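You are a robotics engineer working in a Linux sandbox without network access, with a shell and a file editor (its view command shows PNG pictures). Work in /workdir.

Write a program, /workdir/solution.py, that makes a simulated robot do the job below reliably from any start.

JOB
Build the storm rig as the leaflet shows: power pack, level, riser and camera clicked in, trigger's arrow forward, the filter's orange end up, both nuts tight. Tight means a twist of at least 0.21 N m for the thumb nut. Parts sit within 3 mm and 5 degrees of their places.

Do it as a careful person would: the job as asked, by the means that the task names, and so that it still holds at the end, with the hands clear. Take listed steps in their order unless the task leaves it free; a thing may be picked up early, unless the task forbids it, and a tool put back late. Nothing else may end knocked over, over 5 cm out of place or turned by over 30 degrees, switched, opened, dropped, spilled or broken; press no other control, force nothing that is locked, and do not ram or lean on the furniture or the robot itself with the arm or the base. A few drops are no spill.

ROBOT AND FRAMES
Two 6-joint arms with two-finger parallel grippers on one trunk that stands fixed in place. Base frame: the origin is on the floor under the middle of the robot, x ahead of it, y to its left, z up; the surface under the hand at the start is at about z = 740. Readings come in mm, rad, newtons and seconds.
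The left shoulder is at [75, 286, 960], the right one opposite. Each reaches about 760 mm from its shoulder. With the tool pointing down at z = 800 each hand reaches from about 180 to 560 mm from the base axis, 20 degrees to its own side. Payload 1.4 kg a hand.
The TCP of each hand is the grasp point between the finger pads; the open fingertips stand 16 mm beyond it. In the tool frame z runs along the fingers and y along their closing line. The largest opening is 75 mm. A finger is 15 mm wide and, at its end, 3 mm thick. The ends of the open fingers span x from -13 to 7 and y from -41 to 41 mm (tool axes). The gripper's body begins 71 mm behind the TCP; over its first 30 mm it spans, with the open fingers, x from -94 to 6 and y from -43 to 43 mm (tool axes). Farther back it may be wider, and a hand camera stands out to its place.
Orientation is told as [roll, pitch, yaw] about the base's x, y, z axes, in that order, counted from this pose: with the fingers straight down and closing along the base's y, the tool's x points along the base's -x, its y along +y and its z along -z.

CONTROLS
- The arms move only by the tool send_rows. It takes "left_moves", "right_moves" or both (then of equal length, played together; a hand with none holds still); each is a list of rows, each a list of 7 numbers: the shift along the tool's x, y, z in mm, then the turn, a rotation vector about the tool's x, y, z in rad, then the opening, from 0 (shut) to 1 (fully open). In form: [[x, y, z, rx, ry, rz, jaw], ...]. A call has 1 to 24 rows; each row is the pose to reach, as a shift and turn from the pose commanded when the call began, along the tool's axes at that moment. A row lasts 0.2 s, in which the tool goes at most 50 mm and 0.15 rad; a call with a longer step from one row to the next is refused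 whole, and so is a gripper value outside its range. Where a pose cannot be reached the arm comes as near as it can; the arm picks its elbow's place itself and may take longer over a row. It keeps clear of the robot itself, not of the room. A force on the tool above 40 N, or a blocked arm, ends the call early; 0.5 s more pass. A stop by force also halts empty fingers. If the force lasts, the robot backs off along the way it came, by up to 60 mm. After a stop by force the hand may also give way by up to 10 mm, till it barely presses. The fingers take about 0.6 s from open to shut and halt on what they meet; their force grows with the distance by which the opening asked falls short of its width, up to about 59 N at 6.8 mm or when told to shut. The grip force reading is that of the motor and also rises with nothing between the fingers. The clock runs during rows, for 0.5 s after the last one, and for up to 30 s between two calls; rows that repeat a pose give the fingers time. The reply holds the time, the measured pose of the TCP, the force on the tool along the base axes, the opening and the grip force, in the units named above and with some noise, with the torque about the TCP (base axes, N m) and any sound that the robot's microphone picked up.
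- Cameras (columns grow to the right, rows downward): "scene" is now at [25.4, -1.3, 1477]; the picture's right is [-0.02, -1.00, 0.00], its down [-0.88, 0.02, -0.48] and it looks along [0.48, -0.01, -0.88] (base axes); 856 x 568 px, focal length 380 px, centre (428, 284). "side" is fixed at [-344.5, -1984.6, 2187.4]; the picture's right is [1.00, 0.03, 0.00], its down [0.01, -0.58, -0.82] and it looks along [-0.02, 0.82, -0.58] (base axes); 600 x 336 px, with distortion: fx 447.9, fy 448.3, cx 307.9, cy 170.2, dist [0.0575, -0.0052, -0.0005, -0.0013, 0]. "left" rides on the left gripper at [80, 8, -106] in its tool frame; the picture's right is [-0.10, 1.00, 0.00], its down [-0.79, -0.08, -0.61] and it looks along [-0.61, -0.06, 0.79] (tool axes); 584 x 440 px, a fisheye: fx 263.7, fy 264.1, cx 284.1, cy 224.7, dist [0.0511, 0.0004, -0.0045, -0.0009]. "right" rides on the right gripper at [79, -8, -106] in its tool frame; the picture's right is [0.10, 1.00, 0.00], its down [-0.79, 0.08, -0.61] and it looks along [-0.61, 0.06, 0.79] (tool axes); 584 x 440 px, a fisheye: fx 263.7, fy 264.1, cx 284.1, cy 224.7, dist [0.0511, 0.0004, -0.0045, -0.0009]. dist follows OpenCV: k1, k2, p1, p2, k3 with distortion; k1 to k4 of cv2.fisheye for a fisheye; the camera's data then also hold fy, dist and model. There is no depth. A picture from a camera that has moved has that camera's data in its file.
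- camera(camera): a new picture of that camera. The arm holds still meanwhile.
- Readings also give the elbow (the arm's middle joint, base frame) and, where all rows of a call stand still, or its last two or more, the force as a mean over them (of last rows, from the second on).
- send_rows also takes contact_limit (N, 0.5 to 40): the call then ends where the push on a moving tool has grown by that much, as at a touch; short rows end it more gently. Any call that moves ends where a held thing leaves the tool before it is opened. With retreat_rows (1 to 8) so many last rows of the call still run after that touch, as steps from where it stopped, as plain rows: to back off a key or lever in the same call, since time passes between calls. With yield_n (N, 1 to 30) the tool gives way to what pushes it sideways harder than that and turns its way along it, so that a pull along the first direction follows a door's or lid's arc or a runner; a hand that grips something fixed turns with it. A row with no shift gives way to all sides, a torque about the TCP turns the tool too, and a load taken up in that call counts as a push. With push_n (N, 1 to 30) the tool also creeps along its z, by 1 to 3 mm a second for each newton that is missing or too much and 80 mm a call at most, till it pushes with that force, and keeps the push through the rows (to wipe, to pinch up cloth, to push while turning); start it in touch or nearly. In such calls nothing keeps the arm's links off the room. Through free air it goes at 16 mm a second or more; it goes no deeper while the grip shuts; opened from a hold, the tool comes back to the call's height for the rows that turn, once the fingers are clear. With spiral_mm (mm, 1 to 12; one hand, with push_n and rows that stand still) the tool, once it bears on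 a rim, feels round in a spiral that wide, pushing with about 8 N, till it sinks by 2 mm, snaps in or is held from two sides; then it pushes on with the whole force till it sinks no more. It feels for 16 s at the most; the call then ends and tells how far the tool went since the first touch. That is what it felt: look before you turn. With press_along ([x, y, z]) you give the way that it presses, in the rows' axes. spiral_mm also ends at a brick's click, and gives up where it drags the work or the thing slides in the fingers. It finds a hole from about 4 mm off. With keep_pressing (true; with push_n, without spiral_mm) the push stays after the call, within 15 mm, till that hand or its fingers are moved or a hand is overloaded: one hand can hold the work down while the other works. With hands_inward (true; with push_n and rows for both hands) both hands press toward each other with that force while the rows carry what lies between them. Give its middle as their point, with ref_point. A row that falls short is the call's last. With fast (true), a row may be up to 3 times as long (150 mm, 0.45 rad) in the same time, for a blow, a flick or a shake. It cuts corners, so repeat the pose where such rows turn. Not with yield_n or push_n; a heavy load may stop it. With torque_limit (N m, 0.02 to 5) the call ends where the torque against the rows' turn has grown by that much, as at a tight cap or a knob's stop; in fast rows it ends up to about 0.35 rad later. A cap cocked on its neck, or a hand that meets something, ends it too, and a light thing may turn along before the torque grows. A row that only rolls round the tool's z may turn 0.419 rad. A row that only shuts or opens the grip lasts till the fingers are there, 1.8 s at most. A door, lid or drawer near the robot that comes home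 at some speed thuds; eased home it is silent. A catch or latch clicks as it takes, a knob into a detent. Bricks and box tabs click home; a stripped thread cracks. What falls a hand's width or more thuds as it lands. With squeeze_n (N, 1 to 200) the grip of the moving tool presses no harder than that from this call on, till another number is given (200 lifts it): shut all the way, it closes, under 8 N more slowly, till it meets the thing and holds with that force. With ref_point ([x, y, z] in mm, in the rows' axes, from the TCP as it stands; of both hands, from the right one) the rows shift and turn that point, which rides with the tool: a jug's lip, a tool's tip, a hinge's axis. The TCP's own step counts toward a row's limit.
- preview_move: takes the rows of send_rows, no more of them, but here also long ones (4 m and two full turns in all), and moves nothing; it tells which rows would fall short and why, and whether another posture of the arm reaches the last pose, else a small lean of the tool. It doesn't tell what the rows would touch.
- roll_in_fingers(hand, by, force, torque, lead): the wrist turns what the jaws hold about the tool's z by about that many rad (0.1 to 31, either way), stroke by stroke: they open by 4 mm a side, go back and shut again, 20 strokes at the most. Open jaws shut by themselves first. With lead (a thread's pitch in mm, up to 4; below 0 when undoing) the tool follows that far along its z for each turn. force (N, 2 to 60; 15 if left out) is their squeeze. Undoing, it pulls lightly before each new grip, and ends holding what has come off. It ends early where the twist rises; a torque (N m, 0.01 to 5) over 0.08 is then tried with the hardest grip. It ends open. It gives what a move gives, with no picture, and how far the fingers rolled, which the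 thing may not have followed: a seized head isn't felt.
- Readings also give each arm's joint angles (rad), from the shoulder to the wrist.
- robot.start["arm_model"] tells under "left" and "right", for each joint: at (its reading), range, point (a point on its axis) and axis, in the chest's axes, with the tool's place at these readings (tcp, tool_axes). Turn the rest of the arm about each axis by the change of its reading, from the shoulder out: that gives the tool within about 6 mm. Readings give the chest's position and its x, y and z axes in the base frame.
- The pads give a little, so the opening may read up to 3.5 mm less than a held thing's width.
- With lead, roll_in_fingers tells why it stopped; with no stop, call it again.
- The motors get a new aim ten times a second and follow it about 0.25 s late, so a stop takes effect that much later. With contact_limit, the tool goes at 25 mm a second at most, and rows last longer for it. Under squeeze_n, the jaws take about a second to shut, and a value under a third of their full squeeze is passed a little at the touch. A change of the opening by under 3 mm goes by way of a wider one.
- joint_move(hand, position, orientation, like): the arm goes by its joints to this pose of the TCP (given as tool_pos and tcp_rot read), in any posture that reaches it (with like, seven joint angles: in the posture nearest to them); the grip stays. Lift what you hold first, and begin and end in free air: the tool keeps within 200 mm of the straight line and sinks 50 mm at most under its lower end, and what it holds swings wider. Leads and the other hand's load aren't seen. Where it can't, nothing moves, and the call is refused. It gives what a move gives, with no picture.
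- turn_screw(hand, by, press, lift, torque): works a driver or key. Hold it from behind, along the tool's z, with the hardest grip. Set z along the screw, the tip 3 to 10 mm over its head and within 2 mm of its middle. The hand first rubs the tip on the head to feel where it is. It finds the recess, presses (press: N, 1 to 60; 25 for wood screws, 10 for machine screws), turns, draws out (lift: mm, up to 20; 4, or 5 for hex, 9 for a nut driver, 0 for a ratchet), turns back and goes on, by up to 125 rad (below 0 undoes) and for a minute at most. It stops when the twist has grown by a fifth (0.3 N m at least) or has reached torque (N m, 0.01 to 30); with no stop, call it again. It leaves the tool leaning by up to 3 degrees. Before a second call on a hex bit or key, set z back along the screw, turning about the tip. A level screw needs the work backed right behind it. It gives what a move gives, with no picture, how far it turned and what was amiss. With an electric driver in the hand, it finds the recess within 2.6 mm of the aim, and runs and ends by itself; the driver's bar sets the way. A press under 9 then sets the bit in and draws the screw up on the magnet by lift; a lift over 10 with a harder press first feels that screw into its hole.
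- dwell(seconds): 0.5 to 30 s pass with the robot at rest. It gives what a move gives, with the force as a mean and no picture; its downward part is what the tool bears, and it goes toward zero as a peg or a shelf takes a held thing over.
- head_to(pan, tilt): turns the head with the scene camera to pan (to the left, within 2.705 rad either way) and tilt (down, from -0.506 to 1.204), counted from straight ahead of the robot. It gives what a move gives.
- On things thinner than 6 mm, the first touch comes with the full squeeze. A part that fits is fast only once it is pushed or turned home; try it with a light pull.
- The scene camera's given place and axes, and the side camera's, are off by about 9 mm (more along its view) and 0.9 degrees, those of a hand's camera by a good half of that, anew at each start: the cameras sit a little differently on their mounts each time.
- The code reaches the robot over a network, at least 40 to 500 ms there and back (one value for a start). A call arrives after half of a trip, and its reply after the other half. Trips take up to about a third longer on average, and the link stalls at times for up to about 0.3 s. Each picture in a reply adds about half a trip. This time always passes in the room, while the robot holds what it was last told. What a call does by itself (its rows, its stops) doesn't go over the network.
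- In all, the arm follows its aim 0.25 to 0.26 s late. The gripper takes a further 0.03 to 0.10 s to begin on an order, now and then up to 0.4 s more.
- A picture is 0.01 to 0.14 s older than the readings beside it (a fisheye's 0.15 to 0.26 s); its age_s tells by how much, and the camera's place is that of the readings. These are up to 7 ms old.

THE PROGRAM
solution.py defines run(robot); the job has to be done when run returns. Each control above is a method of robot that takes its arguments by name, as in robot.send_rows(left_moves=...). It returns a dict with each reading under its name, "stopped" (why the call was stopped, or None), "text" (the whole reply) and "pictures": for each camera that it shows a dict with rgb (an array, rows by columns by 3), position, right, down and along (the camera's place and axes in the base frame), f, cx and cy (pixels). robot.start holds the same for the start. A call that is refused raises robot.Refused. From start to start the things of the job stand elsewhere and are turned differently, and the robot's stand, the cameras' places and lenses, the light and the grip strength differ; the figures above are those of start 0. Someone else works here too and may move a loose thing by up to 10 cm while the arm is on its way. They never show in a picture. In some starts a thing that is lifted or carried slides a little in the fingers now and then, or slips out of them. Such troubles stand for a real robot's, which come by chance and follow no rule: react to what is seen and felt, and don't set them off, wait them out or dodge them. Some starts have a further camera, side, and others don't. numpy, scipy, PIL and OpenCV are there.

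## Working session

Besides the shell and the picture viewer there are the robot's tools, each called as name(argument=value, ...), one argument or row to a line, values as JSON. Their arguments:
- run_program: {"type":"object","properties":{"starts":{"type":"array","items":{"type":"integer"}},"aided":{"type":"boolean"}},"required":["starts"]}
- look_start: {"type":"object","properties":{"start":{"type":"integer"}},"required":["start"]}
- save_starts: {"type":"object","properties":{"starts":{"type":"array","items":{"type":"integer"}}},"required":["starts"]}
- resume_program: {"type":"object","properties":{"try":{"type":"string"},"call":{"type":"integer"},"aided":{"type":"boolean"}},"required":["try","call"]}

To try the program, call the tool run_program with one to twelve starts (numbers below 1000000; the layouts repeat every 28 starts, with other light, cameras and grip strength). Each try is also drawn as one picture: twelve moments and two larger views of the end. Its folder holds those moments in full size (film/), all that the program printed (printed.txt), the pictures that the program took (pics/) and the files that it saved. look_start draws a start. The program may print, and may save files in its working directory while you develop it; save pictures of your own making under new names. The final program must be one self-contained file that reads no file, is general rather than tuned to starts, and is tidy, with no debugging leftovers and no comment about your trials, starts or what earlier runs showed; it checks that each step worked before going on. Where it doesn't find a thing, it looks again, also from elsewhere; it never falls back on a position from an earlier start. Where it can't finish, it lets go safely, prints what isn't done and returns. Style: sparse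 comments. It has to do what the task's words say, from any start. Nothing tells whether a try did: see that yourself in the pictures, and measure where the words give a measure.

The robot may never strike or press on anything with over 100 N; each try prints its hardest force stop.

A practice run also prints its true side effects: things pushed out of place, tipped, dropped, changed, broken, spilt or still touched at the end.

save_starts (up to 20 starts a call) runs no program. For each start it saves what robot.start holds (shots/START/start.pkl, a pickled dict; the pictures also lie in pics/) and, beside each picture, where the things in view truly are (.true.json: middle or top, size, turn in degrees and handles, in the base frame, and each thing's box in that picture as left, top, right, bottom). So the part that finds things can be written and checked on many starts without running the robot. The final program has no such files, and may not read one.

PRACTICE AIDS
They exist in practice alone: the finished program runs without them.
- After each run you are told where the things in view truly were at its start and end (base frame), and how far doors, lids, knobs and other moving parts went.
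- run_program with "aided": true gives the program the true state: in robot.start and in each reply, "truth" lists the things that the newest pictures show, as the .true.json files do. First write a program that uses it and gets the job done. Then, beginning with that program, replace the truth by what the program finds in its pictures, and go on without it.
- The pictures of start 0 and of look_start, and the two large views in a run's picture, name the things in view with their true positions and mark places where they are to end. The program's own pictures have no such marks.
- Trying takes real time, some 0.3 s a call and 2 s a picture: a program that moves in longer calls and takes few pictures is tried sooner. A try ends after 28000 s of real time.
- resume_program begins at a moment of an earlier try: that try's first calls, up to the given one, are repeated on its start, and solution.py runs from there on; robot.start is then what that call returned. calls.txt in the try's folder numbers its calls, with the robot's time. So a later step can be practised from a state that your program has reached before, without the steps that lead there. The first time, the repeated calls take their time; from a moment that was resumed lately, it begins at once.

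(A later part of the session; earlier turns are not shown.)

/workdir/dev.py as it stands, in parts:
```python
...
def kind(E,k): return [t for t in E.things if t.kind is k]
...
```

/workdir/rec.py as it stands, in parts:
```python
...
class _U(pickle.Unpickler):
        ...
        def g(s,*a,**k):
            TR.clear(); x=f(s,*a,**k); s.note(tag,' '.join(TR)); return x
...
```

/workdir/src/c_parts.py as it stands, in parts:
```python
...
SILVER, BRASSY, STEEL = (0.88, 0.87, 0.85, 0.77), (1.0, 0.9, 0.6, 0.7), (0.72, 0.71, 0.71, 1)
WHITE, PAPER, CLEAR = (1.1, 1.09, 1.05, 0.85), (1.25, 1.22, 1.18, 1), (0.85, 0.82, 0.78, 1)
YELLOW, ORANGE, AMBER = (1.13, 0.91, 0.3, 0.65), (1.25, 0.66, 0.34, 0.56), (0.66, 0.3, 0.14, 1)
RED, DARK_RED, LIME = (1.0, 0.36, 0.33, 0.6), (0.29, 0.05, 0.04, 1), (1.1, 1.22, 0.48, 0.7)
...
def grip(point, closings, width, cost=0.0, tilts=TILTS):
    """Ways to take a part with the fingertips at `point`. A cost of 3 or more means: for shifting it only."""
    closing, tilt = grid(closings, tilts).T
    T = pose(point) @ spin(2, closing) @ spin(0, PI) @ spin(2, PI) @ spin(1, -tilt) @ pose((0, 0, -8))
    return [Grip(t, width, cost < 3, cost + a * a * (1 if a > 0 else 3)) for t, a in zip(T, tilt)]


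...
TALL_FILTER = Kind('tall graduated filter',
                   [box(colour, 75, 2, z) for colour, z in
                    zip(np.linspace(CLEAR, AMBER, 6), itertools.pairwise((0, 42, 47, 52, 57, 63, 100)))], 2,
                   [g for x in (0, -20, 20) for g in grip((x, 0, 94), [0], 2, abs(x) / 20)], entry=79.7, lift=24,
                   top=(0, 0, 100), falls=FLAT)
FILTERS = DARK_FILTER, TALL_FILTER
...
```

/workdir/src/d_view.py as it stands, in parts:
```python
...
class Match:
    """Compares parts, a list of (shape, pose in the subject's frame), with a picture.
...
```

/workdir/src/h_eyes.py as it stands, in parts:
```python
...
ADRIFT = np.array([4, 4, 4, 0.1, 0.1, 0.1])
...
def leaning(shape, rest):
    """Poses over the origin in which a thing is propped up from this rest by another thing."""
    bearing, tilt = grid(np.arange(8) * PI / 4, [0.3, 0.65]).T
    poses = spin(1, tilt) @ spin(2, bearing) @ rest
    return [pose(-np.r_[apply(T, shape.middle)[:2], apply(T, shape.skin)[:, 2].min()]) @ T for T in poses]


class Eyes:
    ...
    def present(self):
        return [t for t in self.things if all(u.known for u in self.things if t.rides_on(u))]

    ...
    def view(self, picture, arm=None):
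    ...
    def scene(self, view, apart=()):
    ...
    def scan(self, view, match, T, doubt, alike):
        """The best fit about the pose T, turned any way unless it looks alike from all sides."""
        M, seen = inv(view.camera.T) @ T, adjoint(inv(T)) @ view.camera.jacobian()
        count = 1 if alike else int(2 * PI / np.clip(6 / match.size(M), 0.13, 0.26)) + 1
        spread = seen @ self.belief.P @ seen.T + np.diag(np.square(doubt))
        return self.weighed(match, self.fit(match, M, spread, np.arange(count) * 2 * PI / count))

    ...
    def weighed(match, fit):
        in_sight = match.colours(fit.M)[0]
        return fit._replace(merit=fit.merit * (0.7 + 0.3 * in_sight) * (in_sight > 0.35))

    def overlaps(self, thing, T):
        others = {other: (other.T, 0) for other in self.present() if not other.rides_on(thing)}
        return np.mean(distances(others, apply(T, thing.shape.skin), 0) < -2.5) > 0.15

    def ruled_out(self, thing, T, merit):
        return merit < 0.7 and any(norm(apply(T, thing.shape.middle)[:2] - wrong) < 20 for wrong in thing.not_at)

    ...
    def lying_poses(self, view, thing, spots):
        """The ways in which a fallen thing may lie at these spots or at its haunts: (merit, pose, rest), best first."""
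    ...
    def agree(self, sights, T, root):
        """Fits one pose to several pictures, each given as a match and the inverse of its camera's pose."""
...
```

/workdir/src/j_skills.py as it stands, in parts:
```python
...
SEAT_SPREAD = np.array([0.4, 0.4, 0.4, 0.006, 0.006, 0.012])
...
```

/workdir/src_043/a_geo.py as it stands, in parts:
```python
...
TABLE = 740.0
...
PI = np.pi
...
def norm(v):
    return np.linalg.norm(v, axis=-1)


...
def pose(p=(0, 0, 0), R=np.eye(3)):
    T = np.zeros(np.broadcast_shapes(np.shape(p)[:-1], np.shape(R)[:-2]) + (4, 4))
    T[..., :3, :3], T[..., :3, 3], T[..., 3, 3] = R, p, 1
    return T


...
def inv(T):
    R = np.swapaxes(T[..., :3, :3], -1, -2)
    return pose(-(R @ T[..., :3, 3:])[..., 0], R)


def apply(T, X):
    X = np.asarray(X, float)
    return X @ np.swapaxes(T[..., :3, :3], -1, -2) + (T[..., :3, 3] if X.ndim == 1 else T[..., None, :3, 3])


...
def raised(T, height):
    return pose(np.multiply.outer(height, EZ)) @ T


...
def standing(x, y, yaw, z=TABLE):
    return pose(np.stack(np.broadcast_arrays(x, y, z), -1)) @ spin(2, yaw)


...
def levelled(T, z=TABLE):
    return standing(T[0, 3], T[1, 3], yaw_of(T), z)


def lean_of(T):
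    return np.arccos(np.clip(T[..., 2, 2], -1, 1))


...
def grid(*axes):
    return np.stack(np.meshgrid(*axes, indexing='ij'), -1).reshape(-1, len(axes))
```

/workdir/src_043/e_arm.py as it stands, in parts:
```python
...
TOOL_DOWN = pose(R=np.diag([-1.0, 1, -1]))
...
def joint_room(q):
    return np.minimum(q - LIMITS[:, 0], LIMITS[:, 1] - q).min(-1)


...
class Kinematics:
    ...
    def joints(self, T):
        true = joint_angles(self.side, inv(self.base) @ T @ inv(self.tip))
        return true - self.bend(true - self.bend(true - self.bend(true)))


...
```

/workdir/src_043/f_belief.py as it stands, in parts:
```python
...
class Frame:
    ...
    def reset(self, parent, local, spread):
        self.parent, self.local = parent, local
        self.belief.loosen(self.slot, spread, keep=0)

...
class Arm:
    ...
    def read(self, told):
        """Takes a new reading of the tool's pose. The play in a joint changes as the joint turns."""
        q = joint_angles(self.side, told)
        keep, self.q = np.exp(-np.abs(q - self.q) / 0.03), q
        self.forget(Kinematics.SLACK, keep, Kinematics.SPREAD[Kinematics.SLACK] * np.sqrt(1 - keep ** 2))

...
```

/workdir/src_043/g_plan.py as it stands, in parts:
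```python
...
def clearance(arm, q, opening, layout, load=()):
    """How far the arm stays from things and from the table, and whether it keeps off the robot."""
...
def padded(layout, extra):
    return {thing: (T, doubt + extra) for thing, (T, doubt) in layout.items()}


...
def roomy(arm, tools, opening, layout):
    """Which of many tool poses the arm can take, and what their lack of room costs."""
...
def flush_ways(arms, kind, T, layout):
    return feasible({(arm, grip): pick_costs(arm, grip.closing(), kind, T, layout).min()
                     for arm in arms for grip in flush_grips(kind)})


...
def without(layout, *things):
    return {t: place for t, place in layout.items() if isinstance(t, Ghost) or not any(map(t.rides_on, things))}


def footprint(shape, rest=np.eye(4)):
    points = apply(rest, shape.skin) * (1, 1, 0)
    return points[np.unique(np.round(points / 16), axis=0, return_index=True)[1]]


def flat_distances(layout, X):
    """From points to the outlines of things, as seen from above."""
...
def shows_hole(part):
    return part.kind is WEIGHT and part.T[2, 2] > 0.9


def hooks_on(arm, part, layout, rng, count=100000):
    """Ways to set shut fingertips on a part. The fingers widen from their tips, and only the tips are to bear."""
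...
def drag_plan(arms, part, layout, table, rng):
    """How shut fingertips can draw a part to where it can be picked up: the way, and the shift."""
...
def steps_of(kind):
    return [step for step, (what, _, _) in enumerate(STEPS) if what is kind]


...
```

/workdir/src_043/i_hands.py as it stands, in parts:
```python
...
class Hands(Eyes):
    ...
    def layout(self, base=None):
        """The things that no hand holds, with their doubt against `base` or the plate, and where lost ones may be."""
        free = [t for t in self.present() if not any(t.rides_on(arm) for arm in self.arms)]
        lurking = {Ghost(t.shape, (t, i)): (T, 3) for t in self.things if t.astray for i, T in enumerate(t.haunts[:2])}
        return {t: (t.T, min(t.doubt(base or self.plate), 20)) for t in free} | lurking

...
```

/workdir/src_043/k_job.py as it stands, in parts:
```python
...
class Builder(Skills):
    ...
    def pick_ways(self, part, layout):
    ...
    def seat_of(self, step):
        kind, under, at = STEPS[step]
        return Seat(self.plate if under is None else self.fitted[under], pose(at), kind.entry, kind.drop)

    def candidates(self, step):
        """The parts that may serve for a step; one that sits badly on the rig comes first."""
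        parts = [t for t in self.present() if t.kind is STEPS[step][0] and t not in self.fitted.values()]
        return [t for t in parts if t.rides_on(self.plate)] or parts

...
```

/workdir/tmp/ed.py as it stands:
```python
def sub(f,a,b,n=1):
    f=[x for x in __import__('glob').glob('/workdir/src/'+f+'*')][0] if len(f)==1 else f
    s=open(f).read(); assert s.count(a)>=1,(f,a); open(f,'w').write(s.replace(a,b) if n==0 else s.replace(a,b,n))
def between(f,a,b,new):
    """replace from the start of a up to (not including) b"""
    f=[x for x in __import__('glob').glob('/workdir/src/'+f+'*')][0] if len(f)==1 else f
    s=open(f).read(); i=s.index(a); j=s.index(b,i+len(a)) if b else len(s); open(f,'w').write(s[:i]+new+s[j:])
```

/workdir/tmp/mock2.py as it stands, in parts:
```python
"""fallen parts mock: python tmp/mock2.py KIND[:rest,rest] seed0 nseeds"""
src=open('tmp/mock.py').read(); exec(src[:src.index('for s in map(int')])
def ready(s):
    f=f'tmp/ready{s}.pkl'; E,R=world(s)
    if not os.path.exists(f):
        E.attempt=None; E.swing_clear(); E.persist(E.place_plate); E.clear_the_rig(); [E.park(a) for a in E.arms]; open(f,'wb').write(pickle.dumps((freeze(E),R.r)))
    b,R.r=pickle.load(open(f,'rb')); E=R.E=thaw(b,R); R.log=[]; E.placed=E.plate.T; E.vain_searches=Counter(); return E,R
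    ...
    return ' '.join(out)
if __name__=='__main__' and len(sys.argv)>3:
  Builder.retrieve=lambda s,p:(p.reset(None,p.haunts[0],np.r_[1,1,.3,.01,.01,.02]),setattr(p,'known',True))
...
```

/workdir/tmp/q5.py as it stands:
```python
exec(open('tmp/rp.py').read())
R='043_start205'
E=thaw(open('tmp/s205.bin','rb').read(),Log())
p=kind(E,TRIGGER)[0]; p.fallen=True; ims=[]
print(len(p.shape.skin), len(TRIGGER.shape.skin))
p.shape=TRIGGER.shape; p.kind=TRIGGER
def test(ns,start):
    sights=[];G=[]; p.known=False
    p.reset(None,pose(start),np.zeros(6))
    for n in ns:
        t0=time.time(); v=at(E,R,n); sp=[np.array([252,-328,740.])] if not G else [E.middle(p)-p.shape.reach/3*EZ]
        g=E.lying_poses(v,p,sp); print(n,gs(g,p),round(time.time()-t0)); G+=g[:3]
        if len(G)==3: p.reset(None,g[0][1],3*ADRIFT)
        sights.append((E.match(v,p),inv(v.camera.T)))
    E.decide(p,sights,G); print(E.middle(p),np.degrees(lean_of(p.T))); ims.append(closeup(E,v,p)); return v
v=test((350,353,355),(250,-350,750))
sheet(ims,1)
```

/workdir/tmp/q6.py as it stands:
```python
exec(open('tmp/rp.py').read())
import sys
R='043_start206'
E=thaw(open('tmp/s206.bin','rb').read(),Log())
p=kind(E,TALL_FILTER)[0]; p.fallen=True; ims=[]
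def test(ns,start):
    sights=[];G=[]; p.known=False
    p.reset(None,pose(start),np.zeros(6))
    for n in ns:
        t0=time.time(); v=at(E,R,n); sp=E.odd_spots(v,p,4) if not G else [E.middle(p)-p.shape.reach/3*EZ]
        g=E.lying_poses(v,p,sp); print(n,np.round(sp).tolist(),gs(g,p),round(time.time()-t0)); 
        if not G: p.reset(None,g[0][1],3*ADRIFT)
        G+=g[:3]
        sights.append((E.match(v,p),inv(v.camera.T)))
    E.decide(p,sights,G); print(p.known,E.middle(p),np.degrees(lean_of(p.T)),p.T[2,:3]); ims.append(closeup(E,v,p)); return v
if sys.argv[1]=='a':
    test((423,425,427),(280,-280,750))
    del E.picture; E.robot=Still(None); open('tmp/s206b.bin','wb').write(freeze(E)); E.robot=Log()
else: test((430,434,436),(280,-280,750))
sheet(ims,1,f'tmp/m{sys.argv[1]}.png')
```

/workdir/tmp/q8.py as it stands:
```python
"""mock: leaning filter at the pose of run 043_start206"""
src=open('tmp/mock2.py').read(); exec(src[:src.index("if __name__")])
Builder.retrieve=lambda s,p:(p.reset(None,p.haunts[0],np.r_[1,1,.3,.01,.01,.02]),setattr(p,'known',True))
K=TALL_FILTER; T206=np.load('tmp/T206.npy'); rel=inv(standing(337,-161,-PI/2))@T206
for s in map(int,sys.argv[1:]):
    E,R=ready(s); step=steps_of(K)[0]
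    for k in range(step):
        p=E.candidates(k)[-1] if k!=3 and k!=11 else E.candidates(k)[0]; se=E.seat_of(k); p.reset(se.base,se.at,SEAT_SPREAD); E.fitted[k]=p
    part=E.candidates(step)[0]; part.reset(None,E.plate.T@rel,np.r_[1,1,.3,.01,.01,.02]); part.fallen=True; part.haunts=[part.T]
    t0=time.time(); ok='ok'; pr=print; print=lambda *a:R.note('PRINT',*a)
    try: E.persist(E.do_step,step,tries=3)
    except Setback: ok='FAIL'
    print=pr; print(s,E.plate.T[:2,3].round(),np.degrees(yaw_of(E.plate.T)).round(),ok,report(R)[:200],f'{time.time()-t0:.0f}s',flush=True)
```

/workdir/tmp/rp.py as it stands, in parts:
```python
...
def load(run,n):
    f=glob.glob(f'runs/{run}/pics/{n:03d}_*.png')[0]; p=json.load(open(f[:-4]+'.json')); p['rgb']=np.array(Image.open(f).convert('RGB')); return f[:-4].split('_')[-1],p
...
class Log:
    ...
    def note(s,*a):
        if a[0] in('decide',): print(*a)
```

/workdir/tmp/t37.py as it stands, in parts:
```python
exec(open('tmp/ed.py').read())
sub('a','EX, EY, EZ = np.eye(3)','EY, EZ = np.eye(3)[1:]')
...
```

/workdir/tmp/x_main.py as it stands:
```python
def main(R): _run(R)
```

```bash
cd /workdir; grep -n "def drag_plan" -B42 -A50 src/g_plan.py | cut -d- -f2- ; grep -n "    def drag(" -A36 src/j_skills.py | cut -d- -f2-
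```

```text
        # The hands come at the part each from its own side.
        facing = Rotation.align_vectors([(0, giver.side, 0)], [give.T[:3, 2] - hold.T[:3, 2]])[0].as_matrix()
        poses = places @ pose(R=facing) @ pose(-give.T[:3, 3])
        q, p = (arm.kin.joints(poses[:, None] @ backed(grip.T, np.array([0, 0.5, 1]) * BACK_OFF))
                for arm, grip in ((giver, give), (taker, hold)))
        room = np.minimum(joint_room(q), joint_room(p)).min(1)
        costs = (first[giver, give] + second[taker, take] + 20 / apart
                 + np.where(room > 0.12, risk + 3 * np.clip(1 - room / 0.4, 0, 1) ** 2, np.inf))
        load = apply(inv(give.T), kind.shape.skin)
        for i in np.argsort(costs)[:min(12, np.isfinite(costs).sum())]:
            rooms = (clearance(giver, q[i, :1], give.width, layout, load),
                     clearance(giver, q[i], open_for(give), {**layout, **body(taker, p[i, 0], take.width)}),
                     clearance(taker, p[i], open_for(take), {**layout, **body(giver, q[i, 0], give.width)}))
            if (np.hstack(rooms).min(1) > (HANDS_APART - 2, 20, 10)).all():
                found.append(Meeting(costs[i], Way(costs[i], giver, give), Way(0, taker, take), hold.T, poses[i]))
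                break
        tried += 1
        if len(found) >= 12 or tried >= 80:
            break
    return min(found, key=lambda plan: plan.cost, default=None)


def shows_hole(part):
    return part.kind is WEIGHT and part.T[2, 2] > 0.9


def hooks_on(arm, part, layout, rng, count=100000):
    """Ways to set shut fingertips on a part. The fingers widen from their tips, and only the tips are to bear."""
    X = apply(part.T, part.shape.skin)
    upright = shows_hole(part) or not part.fallen
    top = apply(part.T, part.kind.top) if upright else X[(X[:, 2] - 0.08 * norm(X - X.mean(0))).argmax()]
    heading, lean, roll = rng.uniform((-PI, 0, -PI), (PI, 1.25, PI), (count, 3)).T
    tools = pose(np.maximum(top, (-np.inf, -np.inf, TABLE + 6))) @ spin(2, heading) @ spin(1, lean) @ TOOL_DOWN
    tools, (z, back, _, thick) = backed(tools @ spin(2, roll), FINGER[0, 0]), FINGER[1] - FINGER[0]
    tools = tools[back * tools[:, 2, 0] - thick * np.abs(tools[:, 2, 1]) + z * tools[:, 2, 2] > 4]
    index, costs = roomy(arm, tools, 0, layout)
    q = arm.kin.joints(tools[index])
    costs += np.arccos(-tools[index, 2, 2]) + 25 * np.maximum(1 - q[:, 2], 0) ** 2
    costs += 3 * np.maximum(1 - clearance(arm, q, 0, {})[1] / 12, 0) ** 2
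    return [Way(cost, arm, Grip(T, 0, False, cost)) for cost, T in zip(costs, inv(part.T) @ tools[index])]


393:def drag_plan(arms, part, layout, table, rng):
    """How shut fingertips can draw a part to where it can be picked up: the way, and the shift."""
    def handy(T, room):
        if not part.fallen:
            return np.isfinite(pick_cost(arms, kind, T, layout))
        if kind in FILTERS:
            flat = levelled(min(T @ kind.twins @ inv(kind.rests[0]), key=lean_of)) @ kind.rests[0]
            return bool(flush_ways(arms, kind, flat, padded(layout, 7)))
        x, y, _ = apply(T, kind.shape.middle)
        return rooms[-1] > room and 250 < np.hypot(x - 60, abs(y) - 300) < 440

    kind, T, outline = part.kind, part.T, footprint(part.shape, part.T)
    hooks = sorted((way for arm in arms for way in hooks_on(arm, part, layout, rng)), key=lambda way: way.cost)
    for room, length, bearing in grid([35, 18], [50, 80, 120, 160, 220], np.arange(0, 6.2, 0.3)) if hooks else ():
        shifts = np.outer(np.arange(0, length + 1, 10), [np.cos(bearing), np.sin(bearing), 0])
        path, swept = pose(shifts) @ T, outline + shifts[:, None]
        rooms = flat_distances(layout, swept).min(1)
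        inside = np.minimum(swept[-1, :, :2] - np.maximum(table[0], (195, -1000)), table[1] - swept[-1, :, :2]).min()
        if (inside > 5 and (rooms >= np.minimum(8, rooms[0] + 0.15 * norm(shifts))).all()
                and all(handy(end, room) for end in path[[-1, -4] if room > 30 else [-1]])):
            for way in hooks[:30]:
                poses = np.concatenate([path, raised(path[[0, -1]], 30)]) @ way.grip.T
                if len(roomy(way.arm, poses, 0, layout)[0]) == len(poses):
                    return way, shifts[-1]
    return None, None


def joint_line(arm, a, b, step=9.0):
    ends = arm.told(np.array([a, b]))
    length = norm(ends[0, :3, 3] - ends[1, :3, 3]) + 150 * norm(b - a)
    return np.linspace(a, b, int(length / step) + 2)


def waypoints(arm, ends, count, rng):
    """Joint readings through which a way between two ends may lead."""
    A, B = arm.kin.frames(ends)[3]
    lifted = [raised(backed(T, back), height)
              for T in (A, B) for back, height in ((0, 12), (0, 30), (0, 70), (0, 130), (50, 0), (90, 40))]
    mixed = ends[0] + rng.uniform(-0.15, 1.15, (count, 1)) * (ends[1] - ends[0])
    level = arm.kin.frames(mixed)[3]
    level[:, :2, 3] += rng.normal(size=(count, 2)) * 50
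    level[:, 2, 3] = min(A[2, 3], B[2, 3]) + (abs(A[2, 3] - B[2, 3]) + 40) * rng.uniform(size=count) ** 2
    mixed += rng.normal(size=(count, 6)) * 0.25 - rng.uniform(size=(count, 1)) * (0, 0.7, 0.3, -0.5, 0, 0)
    near = ends[rng.integers(2, size=count)]
    near += rng.uniform(size=(count, 1)) * (rng.normal(size=(count, 6)) * 0.2 - (0, 0.6, 0, -0.3, 0, 0))
    nodes = np.vstack([arm.kin.joints(np.vstack([lifted, level])), mixed, near])
    return nodes[joint_room(nodes) > 0.03]


def route(arm, goal, opening, layout, load, floor, risk, rng):
    """Joint readings that lead the arm to `goal`, closely spaced, and the room at each; None if there is no way."""
233:    def drag(self, part, way, shift):
        """Draws a part over the table with shut fingertips."""
        def hook():
            unseen = self.look(arm, part)[1][part] is False and not part.shows_poorly()
            moved = self.middle(part) - apply(before, part.shape.middle)
            if unseen or norm(moved) > 18:
                raise Setback(f'the {part.kind.name} does not stand as expected')
            return pose(moved) @ before @ way.grip.T

        def draw(shift):
            start = arm.T
            for share in np.linspace(0, 1, int(norm(shift) / 25) + 2)[1:]:
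                self.straight(arm, pose(share * shift + (arm.T - start)[2, 3] * EZ) @ start, 6, push_n=8,
                              press_along=(-EZ @ arm.T[:3, :3]).tolist())
            spread = adjoint(inv(pose(R=part.T[:3, :3]))) * on_table(10, 0.2)
            part.reset(None, pose((arm.T - start)[:3, 3] * (1, 1, 0)) @ part.T, spread)
        arm, before = way.arm, part.T
        arm.jaw = 0
        self.go(arm, raised(part.T @ way.grip.T, 30))
        for height in (16, 7):
            self.reach(arm, raised(hook(), height), 2, 6)
        self.straight(arm, raised(arm.T, -14), 3, contact_limit=4)
        self.press(arm, -EZ, 8)
        # A weight follows only by its hole, and the fingertips skid off that as they press.
        skid = (arm.T - hook())[:3, 3] * (1, 1, 0) if shows_hole(part) else 0 * EZ
        self.note('skid', skid)
        if norm(skid) > 2.5:
            draw(-(norm(skid) + 14) * unit(skid))
        draw(shift)
        self.reach(arm, raised(arm.T, 25), 5, 10)
        if not self.look(arm, part)[1][part]:
            raise Setback(f'the {part.kind.name} has not moved as expected')

    # -- fitting

    def press(self, arm, direction, force, rows=6, **options):
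        along = direction @ arm.T[:3, :3]
```

```bash
cd /workdir; cat > tmp/q9.py <<'EOF'
src=open('tmp/mock2.py').read(); exec(src[:src.index("if __name__")])
K=TALL_FILTER; T206=np.load('tmp/T206.npy'); rel=inv(standing(337,-161,-PI/2))@T206
E,R=ready(10); step=steps_of(K)[0]
for k in range(step):
    p=E.candidates(k)[-1] if k!=3 and k!=11 else E.candidates(k)[0]; se=E.seat_of(k); p.reset(se.base,se.at,SEAT_SPREAD); E.fitted[k]=p
part=E.candidates(step)[0]; part.reset(None,E.plate.T@rel,np.r_[1,1,.3,.01,.01,.02]); part.fallen=True; part.haunts=[part.T]
lay=without(E.layout(part),part); print(E.table,[(t.kind.name if hasattr(t,'kind') else t,T[:2,3].round().tolist()) for t,(T,_) in lay.items() if getattr(t,'parent',None) is None])
X=apply(part.T,part.shape.skin); print(X[(X[:, 2] - 0.08 * norm(X - X.mean(0))).argmax()],X.min(0),X.max(0))
for a in E.arms:
    h=hooks_on(a,part,lay,E.rng); print(a.name,len(h),sorted(round(w.cost,1) for w in h)[:5])
print('pick',len(E.pick_ways(part,lay)),len(E.pick_ways(part,{})))
T=part.T; outline=footprint(part.shape,T)
for length,bearing in grid([80,120,160],np.arange(3.6,6.2,.3)):
    shifts = np.outer(np.arange(0, length + 1, 10), [np.cos(bearing), np.sin(bearing), 0])
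    path, swept = pose(shifts) @ T, outline + shifts[:, None]
    rooms = flat_distances(lay, swept).min(1)
    inside = np.minimum(swept[-1, :, :2] - np.maximum(E.table[0], (195, -1000)), E.table[1] - swept[-1, :, :2]).min()
    flat = levelled(min(path[-1] @ K.twins @ inv(K.rests[0]), key=lean_of)) @ K.rests[0]
    print(length,round(np.degrees(bearing)),round(inside),(rooms >= np.minimum(8, rooms[0] + 0.15 * norm(shifts))).all(),rooms[:6].round(),len(flush_ways(E.arms,K,flat,padded(lay,7))))
EOF
time python tmp/q9.py; grep -n "def roomy" -A16 src/g_plan.py
```

```text
[[ 248. -752.]
 [ 936.  440.]] [('ground plate', [343.0, -160.0]), ('rain roof', [416.0, 103.0]), ('leaflet', [740.0, -136.0]), ('thumb nut', [450.0, 363.0]), ('thumb nut', [375.0, -648.0]), ('filter stand', [484.0, -530.0]), ('post stand', [555.0, 235.0])]
[ 302.76 -263.13  784.23] [ 228.6  -345.03  745.83] [ 347.61 -238.84  784.38]
left 3 [np.float64(5.6), np.float64(6.6), np.float64(8.3)]
right 107 [np.float64(2.2), np.float64(2.3), np.float64(2.3), np.float64(2.3), np.float64(2.3)]
pick 0 71
80.0 206 -91 True [-31. -27. -21. -12.  -8.  -4.] 1
80.0 223 -77 True [-31. -24. -18. -11.  -4.   3.] 1
80.0 241 -59 True [-31. -23. -14.  -5.   2.   7.] 1
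80.0 258 -36 True [-31. -22. -14. -12.  -5.   4.] 2
80.0 275 -12 True [-31. -21. -20. -14. -10.  -0.] 2
80.0 292 11 True [-31. -22. -25. -19. -13.  -4.] 3
80.0 309 31 False [-31. -24. -28. -26. -19. -11.] 3
80.0 327 47 False [-31. -26. -33. -32. -28. -22.] 2
80.0 344 57 False [-31. -29. -37. -36. -39. -36.] 0
120.0 206 -127 True [-31. -27. -21. -12.  -8.  -4.] 0
120.0 223 -107 True [-31. -24. -18. -11.  -4.   3.] 1
120.0 241 -78 True [-31. -23. -14.  -5.   2.   7.] 1
120.0 258 -45 True [-31. -22. -14. -12.  -5.   4.] 1
120.0 275 -9 True [-31. -21. -20. -14. -10.  -0.] 2
120.0 292 26 True [-31. -22. -25. -19. -13.  -4.] 3
120.0 309 57 False [-31. -24. -28. -26. -19. -11.] 4
120.0 327 81 False [-31. -26. -33. -32. -28. -22.] 4
120.0 344 96 False [-31. -29. -37. -36. -39. -36.] 0
160.0 206 -163 True [-31. -27. -21. -12.  -8.  -4.] 0
160.0 223 -136 True [-31. -24. -18. -11.  -4.   3.] 0
160.0 241 -98 True [-31. -23. -14.  -5.   2.   7.] 1
160.0 258 -53 True [-31. -22. -14. -12.  -5.   4.] 1
160.0 275 -5 True [-31. -21. -20. -14. -10.  -0.] 2
160.0 292 41 True [-31. -22. -25. -19. -13.  -4.] 4
160.0 309 82 False [-31. -24. -28. -26. -19. -11.] 4
160.0 327 114 False [-31. -26. -33. -32. -28. -22.] 4
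160.0 344 134 False [-31. -29. -37. -36. -39. -36.] 3
123:def roomy(arm, tools, opening, layout):
124-    """Which of many tool poses the arm can take, and what their lack of room costs."""
125-    q, balls = arm.kin.joints(tools), hand_balls(opening)
126-    lowest = (tools[:, 2, :3] @ balls[:, :3].T - balls[:, 3]).min(1) + tools[:, 2, 3]
127-    index = np.flatnonzero((joint_room(q) > 0.06) & (lowest > TABLE + 2))[:1500]
128-    things, table, own = clearance(arm, q[index], opening, layout)
129-    cost = 3 * np.clip(1 - things / 20, 0, 1) ** 2 + 2 * np.clip(1 - joint_room(q[index]) / 0.35, 0, 1) ** 2
130-    free = np.min([things, table, own], 0) > 2
131-    return index[free], cost[free]
132-
133-
134-def pinches(kind, grip, slack=1.5):
135-    """Whether both fingertips would bear on the part, and nothing else of the hand."""
136-    def gaps(T, opening):
137-        balls = hand_balls(opening)
138-        return kind.shape.distance(apply(T, balls[:, :3])) - balls[:, 3], balls
139-    inside, balls = gaps(grip.T, grip.width - 4)
real	0m5.575s
user	0m4.868s
sys	0m0.705s
```

```bash
cd /workdir; cat > tmp/q9b.py <<'EOF'
s=open('tmp/q9.py').read(); exec(s[:s.index("print('pick'")])
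T=part.T
hooks = sorted((way for arm in E.arms for way in hooks_on(arm, part, lay, E.rng)), key=lambda way: way.cost)
for length,bearing in ((80,5.1),(120,5.1)):
    shifts = np.outer(np.arange(0, length + 1, 10), [np.cos(bearing), np.sin(bearing), 0]); path=pose(shifts)@T
    n=0
    for i,way in enumerate(hooks):
        poses = np.concatenate([path, raised(path[[0, -1]], 30)]) @ way.grip.T
        idx=roomy(way.arm, poses, 0, lay)[0]; q=way.arm.kin.joints(poses); c=clearance(way.arm,q,0,lay)
        if i<6: print(length,i,np.degrees(lean_of(poses[0]@TOOL_DOWN)).round(),len(idx),len(poses),joint_room(q).round(2),c[0].round(),c[2].round())
        if len(idx)==len(poses): n+=1; print('ok',i,round(way.cost,1))
print(drag_plan(E.arms,part,lay,E.table,E.rng))
EOF
time python tmp/q9b.py | head -60
```

```text
[[ 248. -752.]
 [ 936.  440.]] [('ground plate', [343.0, -160.0]), ('rain roof', [416.0, 103.0]), ('leaflet', [740.0, -136.0]), ('thumb nut', [450.0, 363.0]), ('thumb nut', [375.0, -648.0]), ('filter stand', [484.0, -530.0]), ('post stand', [555.0, 235.0])]
[ 302.76 -263.13  784.23] [ 228.6  -345.03  745.83] [ 347.61 -238.84  784.38]
left 3 [np.float64(5.6), np.float64(6.6), np.float64(8.3)]
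right 107 [np.float64(2.2), np.float64(2.3), np.float64(2.3), np.float64(2.3), np.float64(2.3)]
80 0 0.0 9 11 [0.56 0.6  0.63 0.67 0.7  0.73 0.76 0.79 0.82 0.56 0.82] [ 3. -0.  0.  3.  9. 16. 18. 20. 24. 16. 45.] [ 91.  95.  98. 102. 106. 109. 113. 117. 121. 101. 129.]
80 1 5.0 9 11 [0.49 0.53 0.57 0.6  0.64 0.66 0.68 0.71 0.73 0.49 0.76] [ 3.  0.  2.  3.  7. 13. 14. 15. 18. 17. 43.] [ 84.  88.  91.  95.  99. 102. 106. 110. 113.  94. 122.]
80 2 12.0 10 11 [0.42 0.44 0.46 0.48 0.5  0.53 0.55 0.58 0.61 0.48 0.66] [ 3.  1.  5. 12. 15. 21. 26. 27. 30. 30. 45.] [ 70.  73.  77.  81.  85.  88.  92.  96. 100.  79. 107.]
80 3 6.0 10 11 [0.47 0.51 0.55 0.58 0.6  0.62 0.65 0.67 0.7  0.47 0.75] [ 3.  0.  4.  4.  7. 12. 13. 13. 15. 18. 40.] [ 81.  85.  88.  92.  96.  99. 103. 107. 110.  91. 119.]
80 4 13.0 10 11 [0.4  0.42 0.44 0.46 0.49 0.51 0.54 0.56 0.59 0.46 0.64] [ 3.  1.  5. 10. 13. 18. 25. 28. 30. 30. 45.] [ 69.  72.  76.  80.  83.  87.  91.  95.  98.  78. 106.]
80 5 7.0 10 11 [0.45 0.49 0.53 0.57 0.59 0.62 0.64 0.67 0.7  0.45 0.72] [ 3.  0.  5. 13. 20. 25. 27. 31. 36. 21. 45.] [ 69.  73.  77.  80.  84.  88.  92.  95.  99.  78. 106.]
ok 36 2.7
ok 59 2.8
ok 62 2.9
ok 64 2.9
ok 69 3.0
ok 73 3.0
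ok 77 3.0
ok 81 3.1
ok 82 3.1
ok 83 3.1
ok 86 3.2
ok 87 3.2
ok 91 3.3
ok 101 3.8
ok 102 4.2
ok 103 4.2
ok 104 4.8
120 0 0.0 13 15 [0.56 0.6  0.63 0.67 0.7  0.73 0.76 0.79 0.82 0.85 0.87 0.9  0.92 0.56 0.81] [ 3. -0.  0.  3.  9. 16. 18. 20. 24. 29. 36. 42. 45. 16. 45.] [ 91.  95.  98. 102. 106. 109. 113. 117. 121. 124. 128. 132. 135. 101. 143.]
120 1 5.0 13 15 [0.49 0.53 0.57 0.6  0.64 0.66 0.68 0.71 0.73 0.76 0.79 0.82 0.85 0.49 0.87] [ 3.  0.  2.  3.  7. 13. 14. 15. 18. 23. 29. 36. 43. 17. 45.] [ 84.  88.  91.  95.  99. 102. 106. 110. 113. 117. 121. 125. 128.  94. 136.]
120 2 12.0 14 15 [0.42 0.44 0.46 0.48 0.5  0.53 0.55 0.58 0.61 0.64 0.67 0.7  0.73 0.48 0.78] [ 3.  1.  5. 12. 15. 21. 26. 27. 30. 34. 40. 45. 45. 30. 45.] [ 70.  73.  77.  81.  85.  88.  92.  96. 100. 103. 107. 111. 115.  79. 121.]
120 3 6.0 14 15 [0.47 0.51 0.55 0.58 0.6  0.62 0.65 0.67 0.7  0.72 0.75 0.78 0.81 0.47 0.86] [ 3.  0.  4.  4.  7. 12. 13. 13. 15. 20. 26. 33. 40. 18. 45.] [ 81.  85.  88.  92.  96.  99. 103. 107. 110. 114. 118. 122. 125.  91. 133.]
120 4 13.0 14 15 [0.4  0.42 0.44 0.46 0.49 0.51 0.54 0.56 0.59 0.62 0.65 0.68 0.72 0.46 0.76] [ 3.  1.  5. 10. 13. 18. 25. 28. 30. 34. 39. 45. 45. 30. 45.] [ 69.  72.  76.  80.  83.  87.  91.  95.  98. 102. 106. 110. 113.  78. 120.]
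120 5 7.0 14 15 [0.45 0.49 0.53 0.57 0.59 0.62 0.64 0.67 0.7  0.73 0.76 0.8  0.82 0.45 0.82] [ 3.  0.  5. 13. 20. 25. 27. 31. 36. 41. 45. 45. 45. 21. 45.] [ 69.  73.  77.  80.  84.  88.  92.  95.  99. 103. 107. 111. 117.  78. 123.]
ok 36 2.7
ok 59 2.8
ok 62 2.9
ok 64 2.9
ok 69 3.0
ok 73 3.0
ok 77 3.0
ok 81 3.1
ok 86 3.2
ok 87 3.2
ok 91 3.3
ok 102 4.2
ok 103 4.2
ok 104 4.8
(None, None)
real	0m7.560s
user	0m6.618s
sys	0m0.942s
```

```bash
cd /workdir; cat > tmp/e1.py <<'EOF'
exec(open('tmp/ed.py').read())
sub('c',"(0.85, 0.82, 0.78, 1)","(0.98, 0.95, 0.91, 0.86)")
sub('c',"(0.66, 0.3, 0.14, 1)","(0.76, 0.36, 0.15, 0.86)")
sub('g',"""    upright = shows_hole(part) or not part.fallen
    top = apply(part.T, part.kind.top) if upright else X[(X[:, 2] - 0.08 * norm(X - X.mean(0))).argmax()]
""","""    upright, inward = shows_hole(part) or not part.fallen, 1 if part.kind in FILTERS else 0.08
    top = apply(part.T, part.kind.top) if upright else X[(X[:, 2] - inward * norm(X - X.mean(0))).argmax()]
""")
sub('g',"for way in hooks[:30]:","for way in hooks[:20] + hooks[20::8][:20]:")
EOF
python tmp/e1.py; sed -i 's/^p=kind(E,TALL_FILTER)\[0\]; p.fallen=True; ims=\[\]/p=[t for t in E.things if t.kind.name==TALL_FILTER.name][0]; p.kind=TALL_FILTER; p.shape=TALL_FILTER.shape; p.fallen=True; ims=[]/' tmp/q6.py
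(python tmp/q8.py 10 3 5 17 > tmp/c.txt 2>&1 &  python tmp/q6.py a > tmp/b.txt 2>&1; wait); cat tmp/c.txt tmp/b.txt | sed 's/np.float64//g'
```

```text
10 [ 343. -160.] -90.0 ok DRAGfilt r59[9] PASSl9 9s
3 [383.  -0.] -75.0 ok DRAGfilt l60[10] PASSr10 8s
5 [ 380. -160.] -95.0 ok DRAGfilt ~nut r62[14] PASSl14 14s
17 [391.  -0.] -90.0 ok DRAGfilt l62[11] PASSr11 6s
423 [[272.0, -278.0, 749.0], [227.0, -227.0, 740.0], [237.0, -328.0, 740.0], [324.0, -268.0, 781.0]] [(0.35, [282.0, -293.0, 765.0], 90), (0.35, [282.0, -293.0, 765.0], 90), (0.3, [282.0, -290.0, 755.0], 77), (0.3, [241.0, -273.0, 781.0], 75)] 16
425 [[282.0, -293.0, 744.0]] [(0.58, [282.0, -294.0, 766.0], 90), (0.57, [282.0, -293.0, 765.0], 89), (0.57, [282.0, -294.0, 766.0], 90), (0.57, [282.0, -294.0, 766.0], 90)] 9
427 [[282.0, -293.0, 744.0]] [(0.78, [281.0, -293.0, 766.0], 89), (0.78, [281.0, -294.0, 766.0], 90), (0.77, [281.0, -293.0, 766.0], 90), (0.77, [281.0, -293.0, 766.0], 90)] 34
decide tall graduated filter [((0.52), 90), ((0.52), 90), ((0.14), 77), ((0.52), 90), ((0.52), 90), ((0.52), 90), ((0.52), 90), ((0.52), 90), ((0.52), 90)]
True [ 280.5  -293.52  766.12] 89.52235376034697 [ 0.53 -0.85  0.01]
```

```bash
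cd /workdir; cat > tmp/e1.py <<'EOF'
exec(open('tmp/ed.py').read())
between('h',"    def lying_poses(","    def agree(",'''    def lying_poses(self, view, thing, spots):
        """The ways in which a fallen thing may lie at these spots or at its haunts: (merit, pose, rest), best first."""
        def scanned(spot, rest, tilt):
            fit = self.scan(view, Match(view, [(thing.shape, rest)], others, True), pose(spot),
                            [shift, shift, 3, tilt, tilt, 0.15], thing.kind.round and abs(rest[2, 2]) > 0.99)
            return fit.merit, view.camera.T @ fit.M @ rest

        def ranked(guesses):
            return sorted(((merit, T, rest) for merit, T, rest in guesses
                           if not (self.ruled_out(thing, T, merit) or self.overlaps(thing, T))), key=lambda g: -g[0])
        others, shift = self.scene(view, [thing]), 3 + thing.shape.reach / 6
        found = [(*scanned(spot, rest, 0.04), rest) for spot, rest in itertools.product(spots, thing.kind.rests)]
        if found and view.camera is not self.head and max(guess[0] for guess in found) < 0.6:
            spot, props = np.r_[spots[0][:2], TABLE], {t: (t.T, 0) for t in self.present() if t is not thing}
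            if flat_distances(props, spot) < thing.shape.reach:
                rest = max(found[:len(thing.kind.rests)], key=lambda guess: guess[0])[2]
                found += ranked((*scanned(spot, lean, 0.12), None) for lean in leaning(thing.shape, rest))[:1]
        for T in thing.haunts:
            match = self.match(view, thing)
            fit = self.weighed(match, self.fit(match, inv(view.camera.T) @ T, np.diag(ADRIFT ** 2)))
            found.append((fit.merit, view.camera.T @ fit.M, None))
        return ranked(found)

''')
EOF
python tmp/e1.py; python tmp/lint.py; python mk.py tmp/x_main.py; (python tmp/q5.py > tmp/c.txt 2>&1 &  python tmp/q6.py b > tmp/b.txt 2>&1; wait); cat tmp/c.txt tmp/b.txt | sed 's/np.float64//g'; cat tmp/mo2.sh; cat mk.py
```

```text
undefined traceback in persist
arity passed.add((a, b))
unused: []
long lines: 4 164
86 86
350 [(0.87, [254.0, -327.0, 751.0], 178), (0.66, [255.0, -328.0, 747.0], 23), (0.59, [253.0, -326.0, 748.0], 45), (0.57, [253.0, -329.0, 745.0], 3)] 5
353 [(0.76, [252.0, -329.0, 753.0], 179), (0.6, [252.0, -330.0, 745.0], 1), (0.54, [251.0, -325.0, 755.0], 32), (0.5, [252.0, -325.0, 752.0], 30)] 6
355 [(0.83, [253.0, -327.0, 754.0], 179), (0.64, [253.0, -327.0, 746.0], 1), (0.48, [252.0, -327.0, 745.0], 49), (0.38, [249.0, -320.0, 773.0], 91)] 8
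decide lightning trigger [((0.73), 178), ((0.79), 180), ((0.34), 12), ((0.32), 37), ((0.11), 49), ((0.31), 37), ((0.68), 178), ((0.75), 180), ((0.37), 2), ((0.51), 0), ((0.09), 50), ((0.29), 37), ((0.73), 178), ((0.79), 180), ((0.38), 1), ((0.54), 0), ((0.11), 49), ((0.31), 37)]
[ 252.91 -327.51  755.08] 180.0
430 [[275.0, -275.0, 749.0], [242.0, -334.0, 740.0], [261.0, -172.0, 749.0], [350.0, -260.0, 749.0]] [(0.51, [282.0, -295.0, 765.0], 91), (0.4, [283.0, -295.0, 767.0], 96), (0.26, [303.0, -182.0, 753.0], 89), (0.24, [246.0, -366.0, 741.0], 90)] 12
434 [[282.0, -295.0, 744.0]] [(0.46, [283.0, -293.0, 762.0], 92), (0.41, [284.0, -291.0, 762.0], 93)] 11
436 [[282.0, -295.0, 744.0]] [(0.58, [282.0, -294.0, 765.0], 91), (0.2, [285.0, -291.0, 752.0], 90)] 12
decide tall graduated filter [((0.47), 91), ((0.46), 91), ((0.22), 90), ((0.06), 89), ((0.12), 90), ((0.47), 91), ((0.47), 91), ((0.21), 90), ((0.47), 91), ((0.46), 90), ((0.22), 90)]
True [ 282.04 -293.64  764.89] 90.52684005776737 [ 0.52 -0.86 -0.01]
cd /workdir; bash tmp/mo.sh "$@" | sed -E 's/(lev|pac|wei|ris|cam|tri|hol|fil|pos|roo|nut):[lr][0-9]+ //g' | cut -c1-220
"""python mk.py [devfile] -> solution.py = src + recorder + devfile; without devfile: the final file (notes stripped)"""
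import sys,glob
s=''.join(open(f).read() for f in sorted(glob.glob('src/*.py'))).rstrip()+'\n'
if len(sys.argv)>1:
    s+=open('rec.py').read()+open(sys.argv[1]).read()
else:
    s=''.join(l for l in s.splitlines(True) if not (l.strip().startswith('self.note(') or l.rstrip().endswith('# dev')))
open('solution.py','w').write(s)
```

```bash
cd /workdir; python mk.py tmp/x_main.py; python -c "import solution"
```

```text
(no output)
```

run_program(
  starts=[206,205],
  aided=false,
)

```text
start 206: the program ran to its end; ended at 1570 s after 778 calls; force stops 0; side effects: none; picture: runs/045_start206/film.png
truly, at the start (base frame, mm): ground plate middle [450.0, -172.0, 760.0], turned -90.0 degrees; lightning trigger middle [637.0, -494.0, 755.0], turned -112.0 degrees; filter holder middle [591.0, -399.0, 781.0], turned -132.0 degrees; square dark filter middle [464.0, -530.0, 782.0], turned -90.0 degrees; tall graduated filter middle [505.0, -530.0, 795.0], turned -90.0 degrees; round weight middle [614.0, -18.0, 748.0], turned -15.0 degrees; round weight middle [626.0, -125.0, 748.0], turned 110.0 degrees; roof post middle [555.0, 270.0, 847.0], turned -90.0 degrees; roof post middle [555.0, 200.0, 847.0], turned -90.0 degrees; rain roof middle [416.0, 103.0, 752.0], turned -88.0 degrees; camera riser middle [318.0, -539.0, 766.0], turned 9.0 degrees; power pack middle [599.0, -220.0, 760.0], turned -104.0 degrees; bubble level middle [258.0, -9.0, 750.0], turned 87.0 degrees; silver camera middle [372.0, -394.0, 788.0], turned 128.0 degrees; thumb nut middle [311.0, -212.0, 747.0], turned -13.0 degrees; thumb nut middle [283.0, -145.0, 747.0], turned -145.0 degrees
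truly, at the end (base frame, mm): ground plate middle [336.0, -180.0, 760.0], turned -90.0 degrees; lightning trigger middle [343.0, -180.0, 901.0], turned -90.0 degrees; filter holder middle [252.0, -180.0, 838.0], turned -90.0 degrees; square dark filter middle [253.0, -180.0, 838.0], turned 90.0 degrees; tall graduated filter middle [244.0, -180.0, 850.0], turned 90.0 degrees; round weight middle [388.0, -272.0, 757.0], turned -33.0 degrees; round weight middle [387.0, -88.0, 757.0], turned 112.0 degrees; roof post middle [316.0, -277.0, 851.0], turned 179.0 degrees; roof post middle [316.0, -84.0, 851.0], turned 179.0 degrees; rain roof middle [316.0, -180.0, 947.0], turned -89.0 degrees; camera riser middle [328.0, -182.0, 775.0], turned -90.0 degrees; power pack middle [394.0, -180.0, 769.0], turned -90.0 degrees; bubble level middle [272.0, -268.0, 759.0], turned 57.0 degrees; silver camera middle [310.0, -180.0, 843.0], turned -90.0 degrees; thumb nut middle [316.0, -84.0, 945.0], turned 9.0 degrees; thumb nut middle [316.0, -277.0, 945.0], turned 92.0 degrees
cpu 149 calls 778 ["('PRINT', 'The storm rig is built.')"]

start 205: the program ran to its end; ended at 1636 s after 785 calls; force stops 0; side effects: none; picture: runs/045_start205/film.png
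truly, at the start (base frame, mm): ground plate middle [394.0, -48.0, 760.0], turned -87.0 degrees; lightning trigger middle [290.0, -456.0, 755.0], turned 101.0 degrees; filter holder middle [395.0, -249.0, 781.0], turned -62.0 degrees; square dark filter middle [414.0, -430.0, 782.0], turned -90.0 degrees; tall graduated filter middle [455.0, -430.0, 795.0], turned -90.0 degrees; round weight middle [550.0, 181.0, 748.0], turned -66.0 degrees; round weight middle [576.0, 73.0, 748.0], turned 86.0 degrees; roof post middle [505.0, 370.0, 847.0], turned -90.0 degrees; roof post middle [505.0, 300.0, 847.0], turned -90.0 degrees; rain roof middle [344.0, 285.0, 752.0], turned -71.0 degrees; camera riser middle [305.0, -271.0, 766.0], turned -102.0 degrees; power pack middle [563.0, -9.0, 760.0], turned 36.0 degrees; bubble level middle [244.0, -90.0, 750.0], turned 90.0 degrees; silver camera middle [510.0, -285.0, 788.0], turned 103.0 degrees; thumb nut middle [585.0, -89.0, 747.0], turned 78.0 degrees; thumb nut middle [235.0, -14.0, 747.0], turned 97.0 degrees
truly, at the end (base frame, mm): ground plate middle [351.0, -24.0, 760.0], turned -87.0 degrees; lightning trigger middle [359.0, -24.0, 901.0], turned -87.0 degrees; filter holder middle [267.0, -28.0, 838.0], turned -87.0 degrees; square dark filter middle [268.0, -28.0, 838.0], turned 93.0 degrees; tall graduated filter middle [259.0, -28.0, 850.0], turned 93.0 degrees; round weight middle [398.0, 70.0, 757.0], turned -97.0 degrees; round weight middle [407.0, -114.0, 757.0], turned 10.0 degrees; roof post middle [335.0, -122.0, 851.0], turned -178.0 degrees; roof post middle [326.0, 71.0, 851.0], turned -179.0 degrees; rain roof middle [330.0, -26.0, 947.0], turned -87.0 degrees; camera riser middle [343.0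, -27.0, 775.0], turned -87.0 degrees; power pack middle [409.0, -22.0, 769.0], turned -87.0 degrees; bubble level middle [291.0, -115.0, 759.0], turned 161.0 degrees; silver camera middle [325.0, -26.0, 843.0], turned -87.0 degrees; thumb nut middle [326.0, 71.0, 945.0], turned 126.0 degrees; thumb nut middle [335.0, -122.0, 945.0], turned 5.0 degrees
cpu 146 calls 785 ["('PRINT', 'The storm rig is built.')"]
```

```bash
cd /workdir; ls -la --time-style=full-iso runs/045_start205 runs/045_start206 | head -30; ls -d runs/04[3-9]*; uptime; ps aux --sort=-%cpu | head -5; ls -la --time-style=full-iso runs/045_start205/pics | sed -n '4p;$p'; ls -la --time-style=full-iso runs/045_start206/pics | sed -n '4p;$p'
```

```text
runs/045_start205:
total 55520
drwxr-xr-x   4 agent agent     4096 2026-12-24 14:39:50.951040156 +0000 .
drwxr-xr-x 223 agent agent    12288 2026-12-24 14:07:11.219128166 +0000 ..
-rw-r--r--   1 agent agent 55288103 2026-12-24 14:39:03.903042269 +0000 calls.pkl
-rw-r--r--   1 agent agent    16889 1970-01-01 00:00:00.000000000 +0000 calls.txt
drwxr-xr-x   2 agent agent     4096 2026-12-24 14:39:50.743040166 +0000 film
-rw-r--r--   1 agent agent  1324478 1970-01-01 00:00:00.000000000 +0000 film.png
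drwxr-xr-x   2 agent agent    16384 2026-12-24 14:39:01.231042389 +0000 pics
-rw-r--r--   1 agent agent       59 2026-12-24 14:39:03.911042269 +0000 printed.txt
-rw-r--r--   1 agent agent   169442 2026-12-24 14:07:11.226357789 +0000 solution.py

runs/045_start206:
total 51364
drwxr-xr-x   4 agent agent     4096 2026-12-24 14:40:53.815037333 +0000 .
drwxr-xr-x 223 agent agent    12288 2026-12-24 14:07:11.219128166 +0000 ..
-rw-r--r--   1 agent agent 51012497 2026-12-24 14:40:20.251038840 +0000 calls.pkl
-rw-r--r--   1 agent agent    16760 1970-01-01 00:00:00.000000000 +0000 calls.txt
drwxr-xr-x   2 agent agent     4096 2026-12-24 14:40:53.643037341 +0000 film
-rw-r--r--   1 agent agent  1344078 1970-01-01 00:00:00.000000000 +0000 film.png
drwxr-xr-x   2 agent agent    16384 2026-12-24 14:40:16.854616146 +0000 pics
-rw-r--r--   1 agent agent       59 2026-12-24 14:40:20.259038840 +0000 printed.txt
-rw-r--r--   1 agent agent   169442 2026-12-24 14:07:10.237970910 +0000 solution.py
runs/043_start200
runs/043_start201
runs/043_start202
runs/043_start203
runs/043_start204
runs/043_start205
runs/043_start206
runs/043_start207
runs/043_start208
runs/043_start209
runs/043_start210
runs/043_start211
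runs/045_start205
runs/045_start206
 14:41:16 up 21:52,  0 users,  load average: 0.10, 0.09, 0.18
USER       PID %CPU %MEM    VSZ   RSS TTY      STAT START   TIME COMMAND
root      9240  0.7  0.0      0     0 ?        I    01:52   6:00 [kdamond.0]
root         1  0.5  0.4  69332 16636 ?        S<Ll Dec23   7:16 /process_api --firecracker-init --addr 0.0.0.0:2024 --max-ws-buffer-size 32768 --block-local-connections --log-vsock-port 5002 --control-vsock-port 5001 --listen-vsock-port 2024 --tcp-readiness-only --auth-required
root        43  0.0  0.0      0     0 ?        SN   Dec23   0:16 [khugepaged]
-rw-r--r-- 1 agent agent    275 1970-01-01 00:00:00.000000000 +0000 000_left.json
-rw-r--r-- 1 agent agent 360842 1970-01-01 00:00:00.000000000 +0000 844_left.png
-rw-r--r-- 1 agent agent    273 1970-01-01 00:00:00.000000000 +0000 000_left.json
-rw-r--r-- 1 agent agent 290890 1970-01-01 00:00:00.000000000 +0000 834_right.png
```

```bash
cd /workdir; python mk.py; python -c "import solution"; awk 'length>120' solution.py | wc -l; grep -c "note(" solution.py; cp -r src src_046
```

```text
0
0
```

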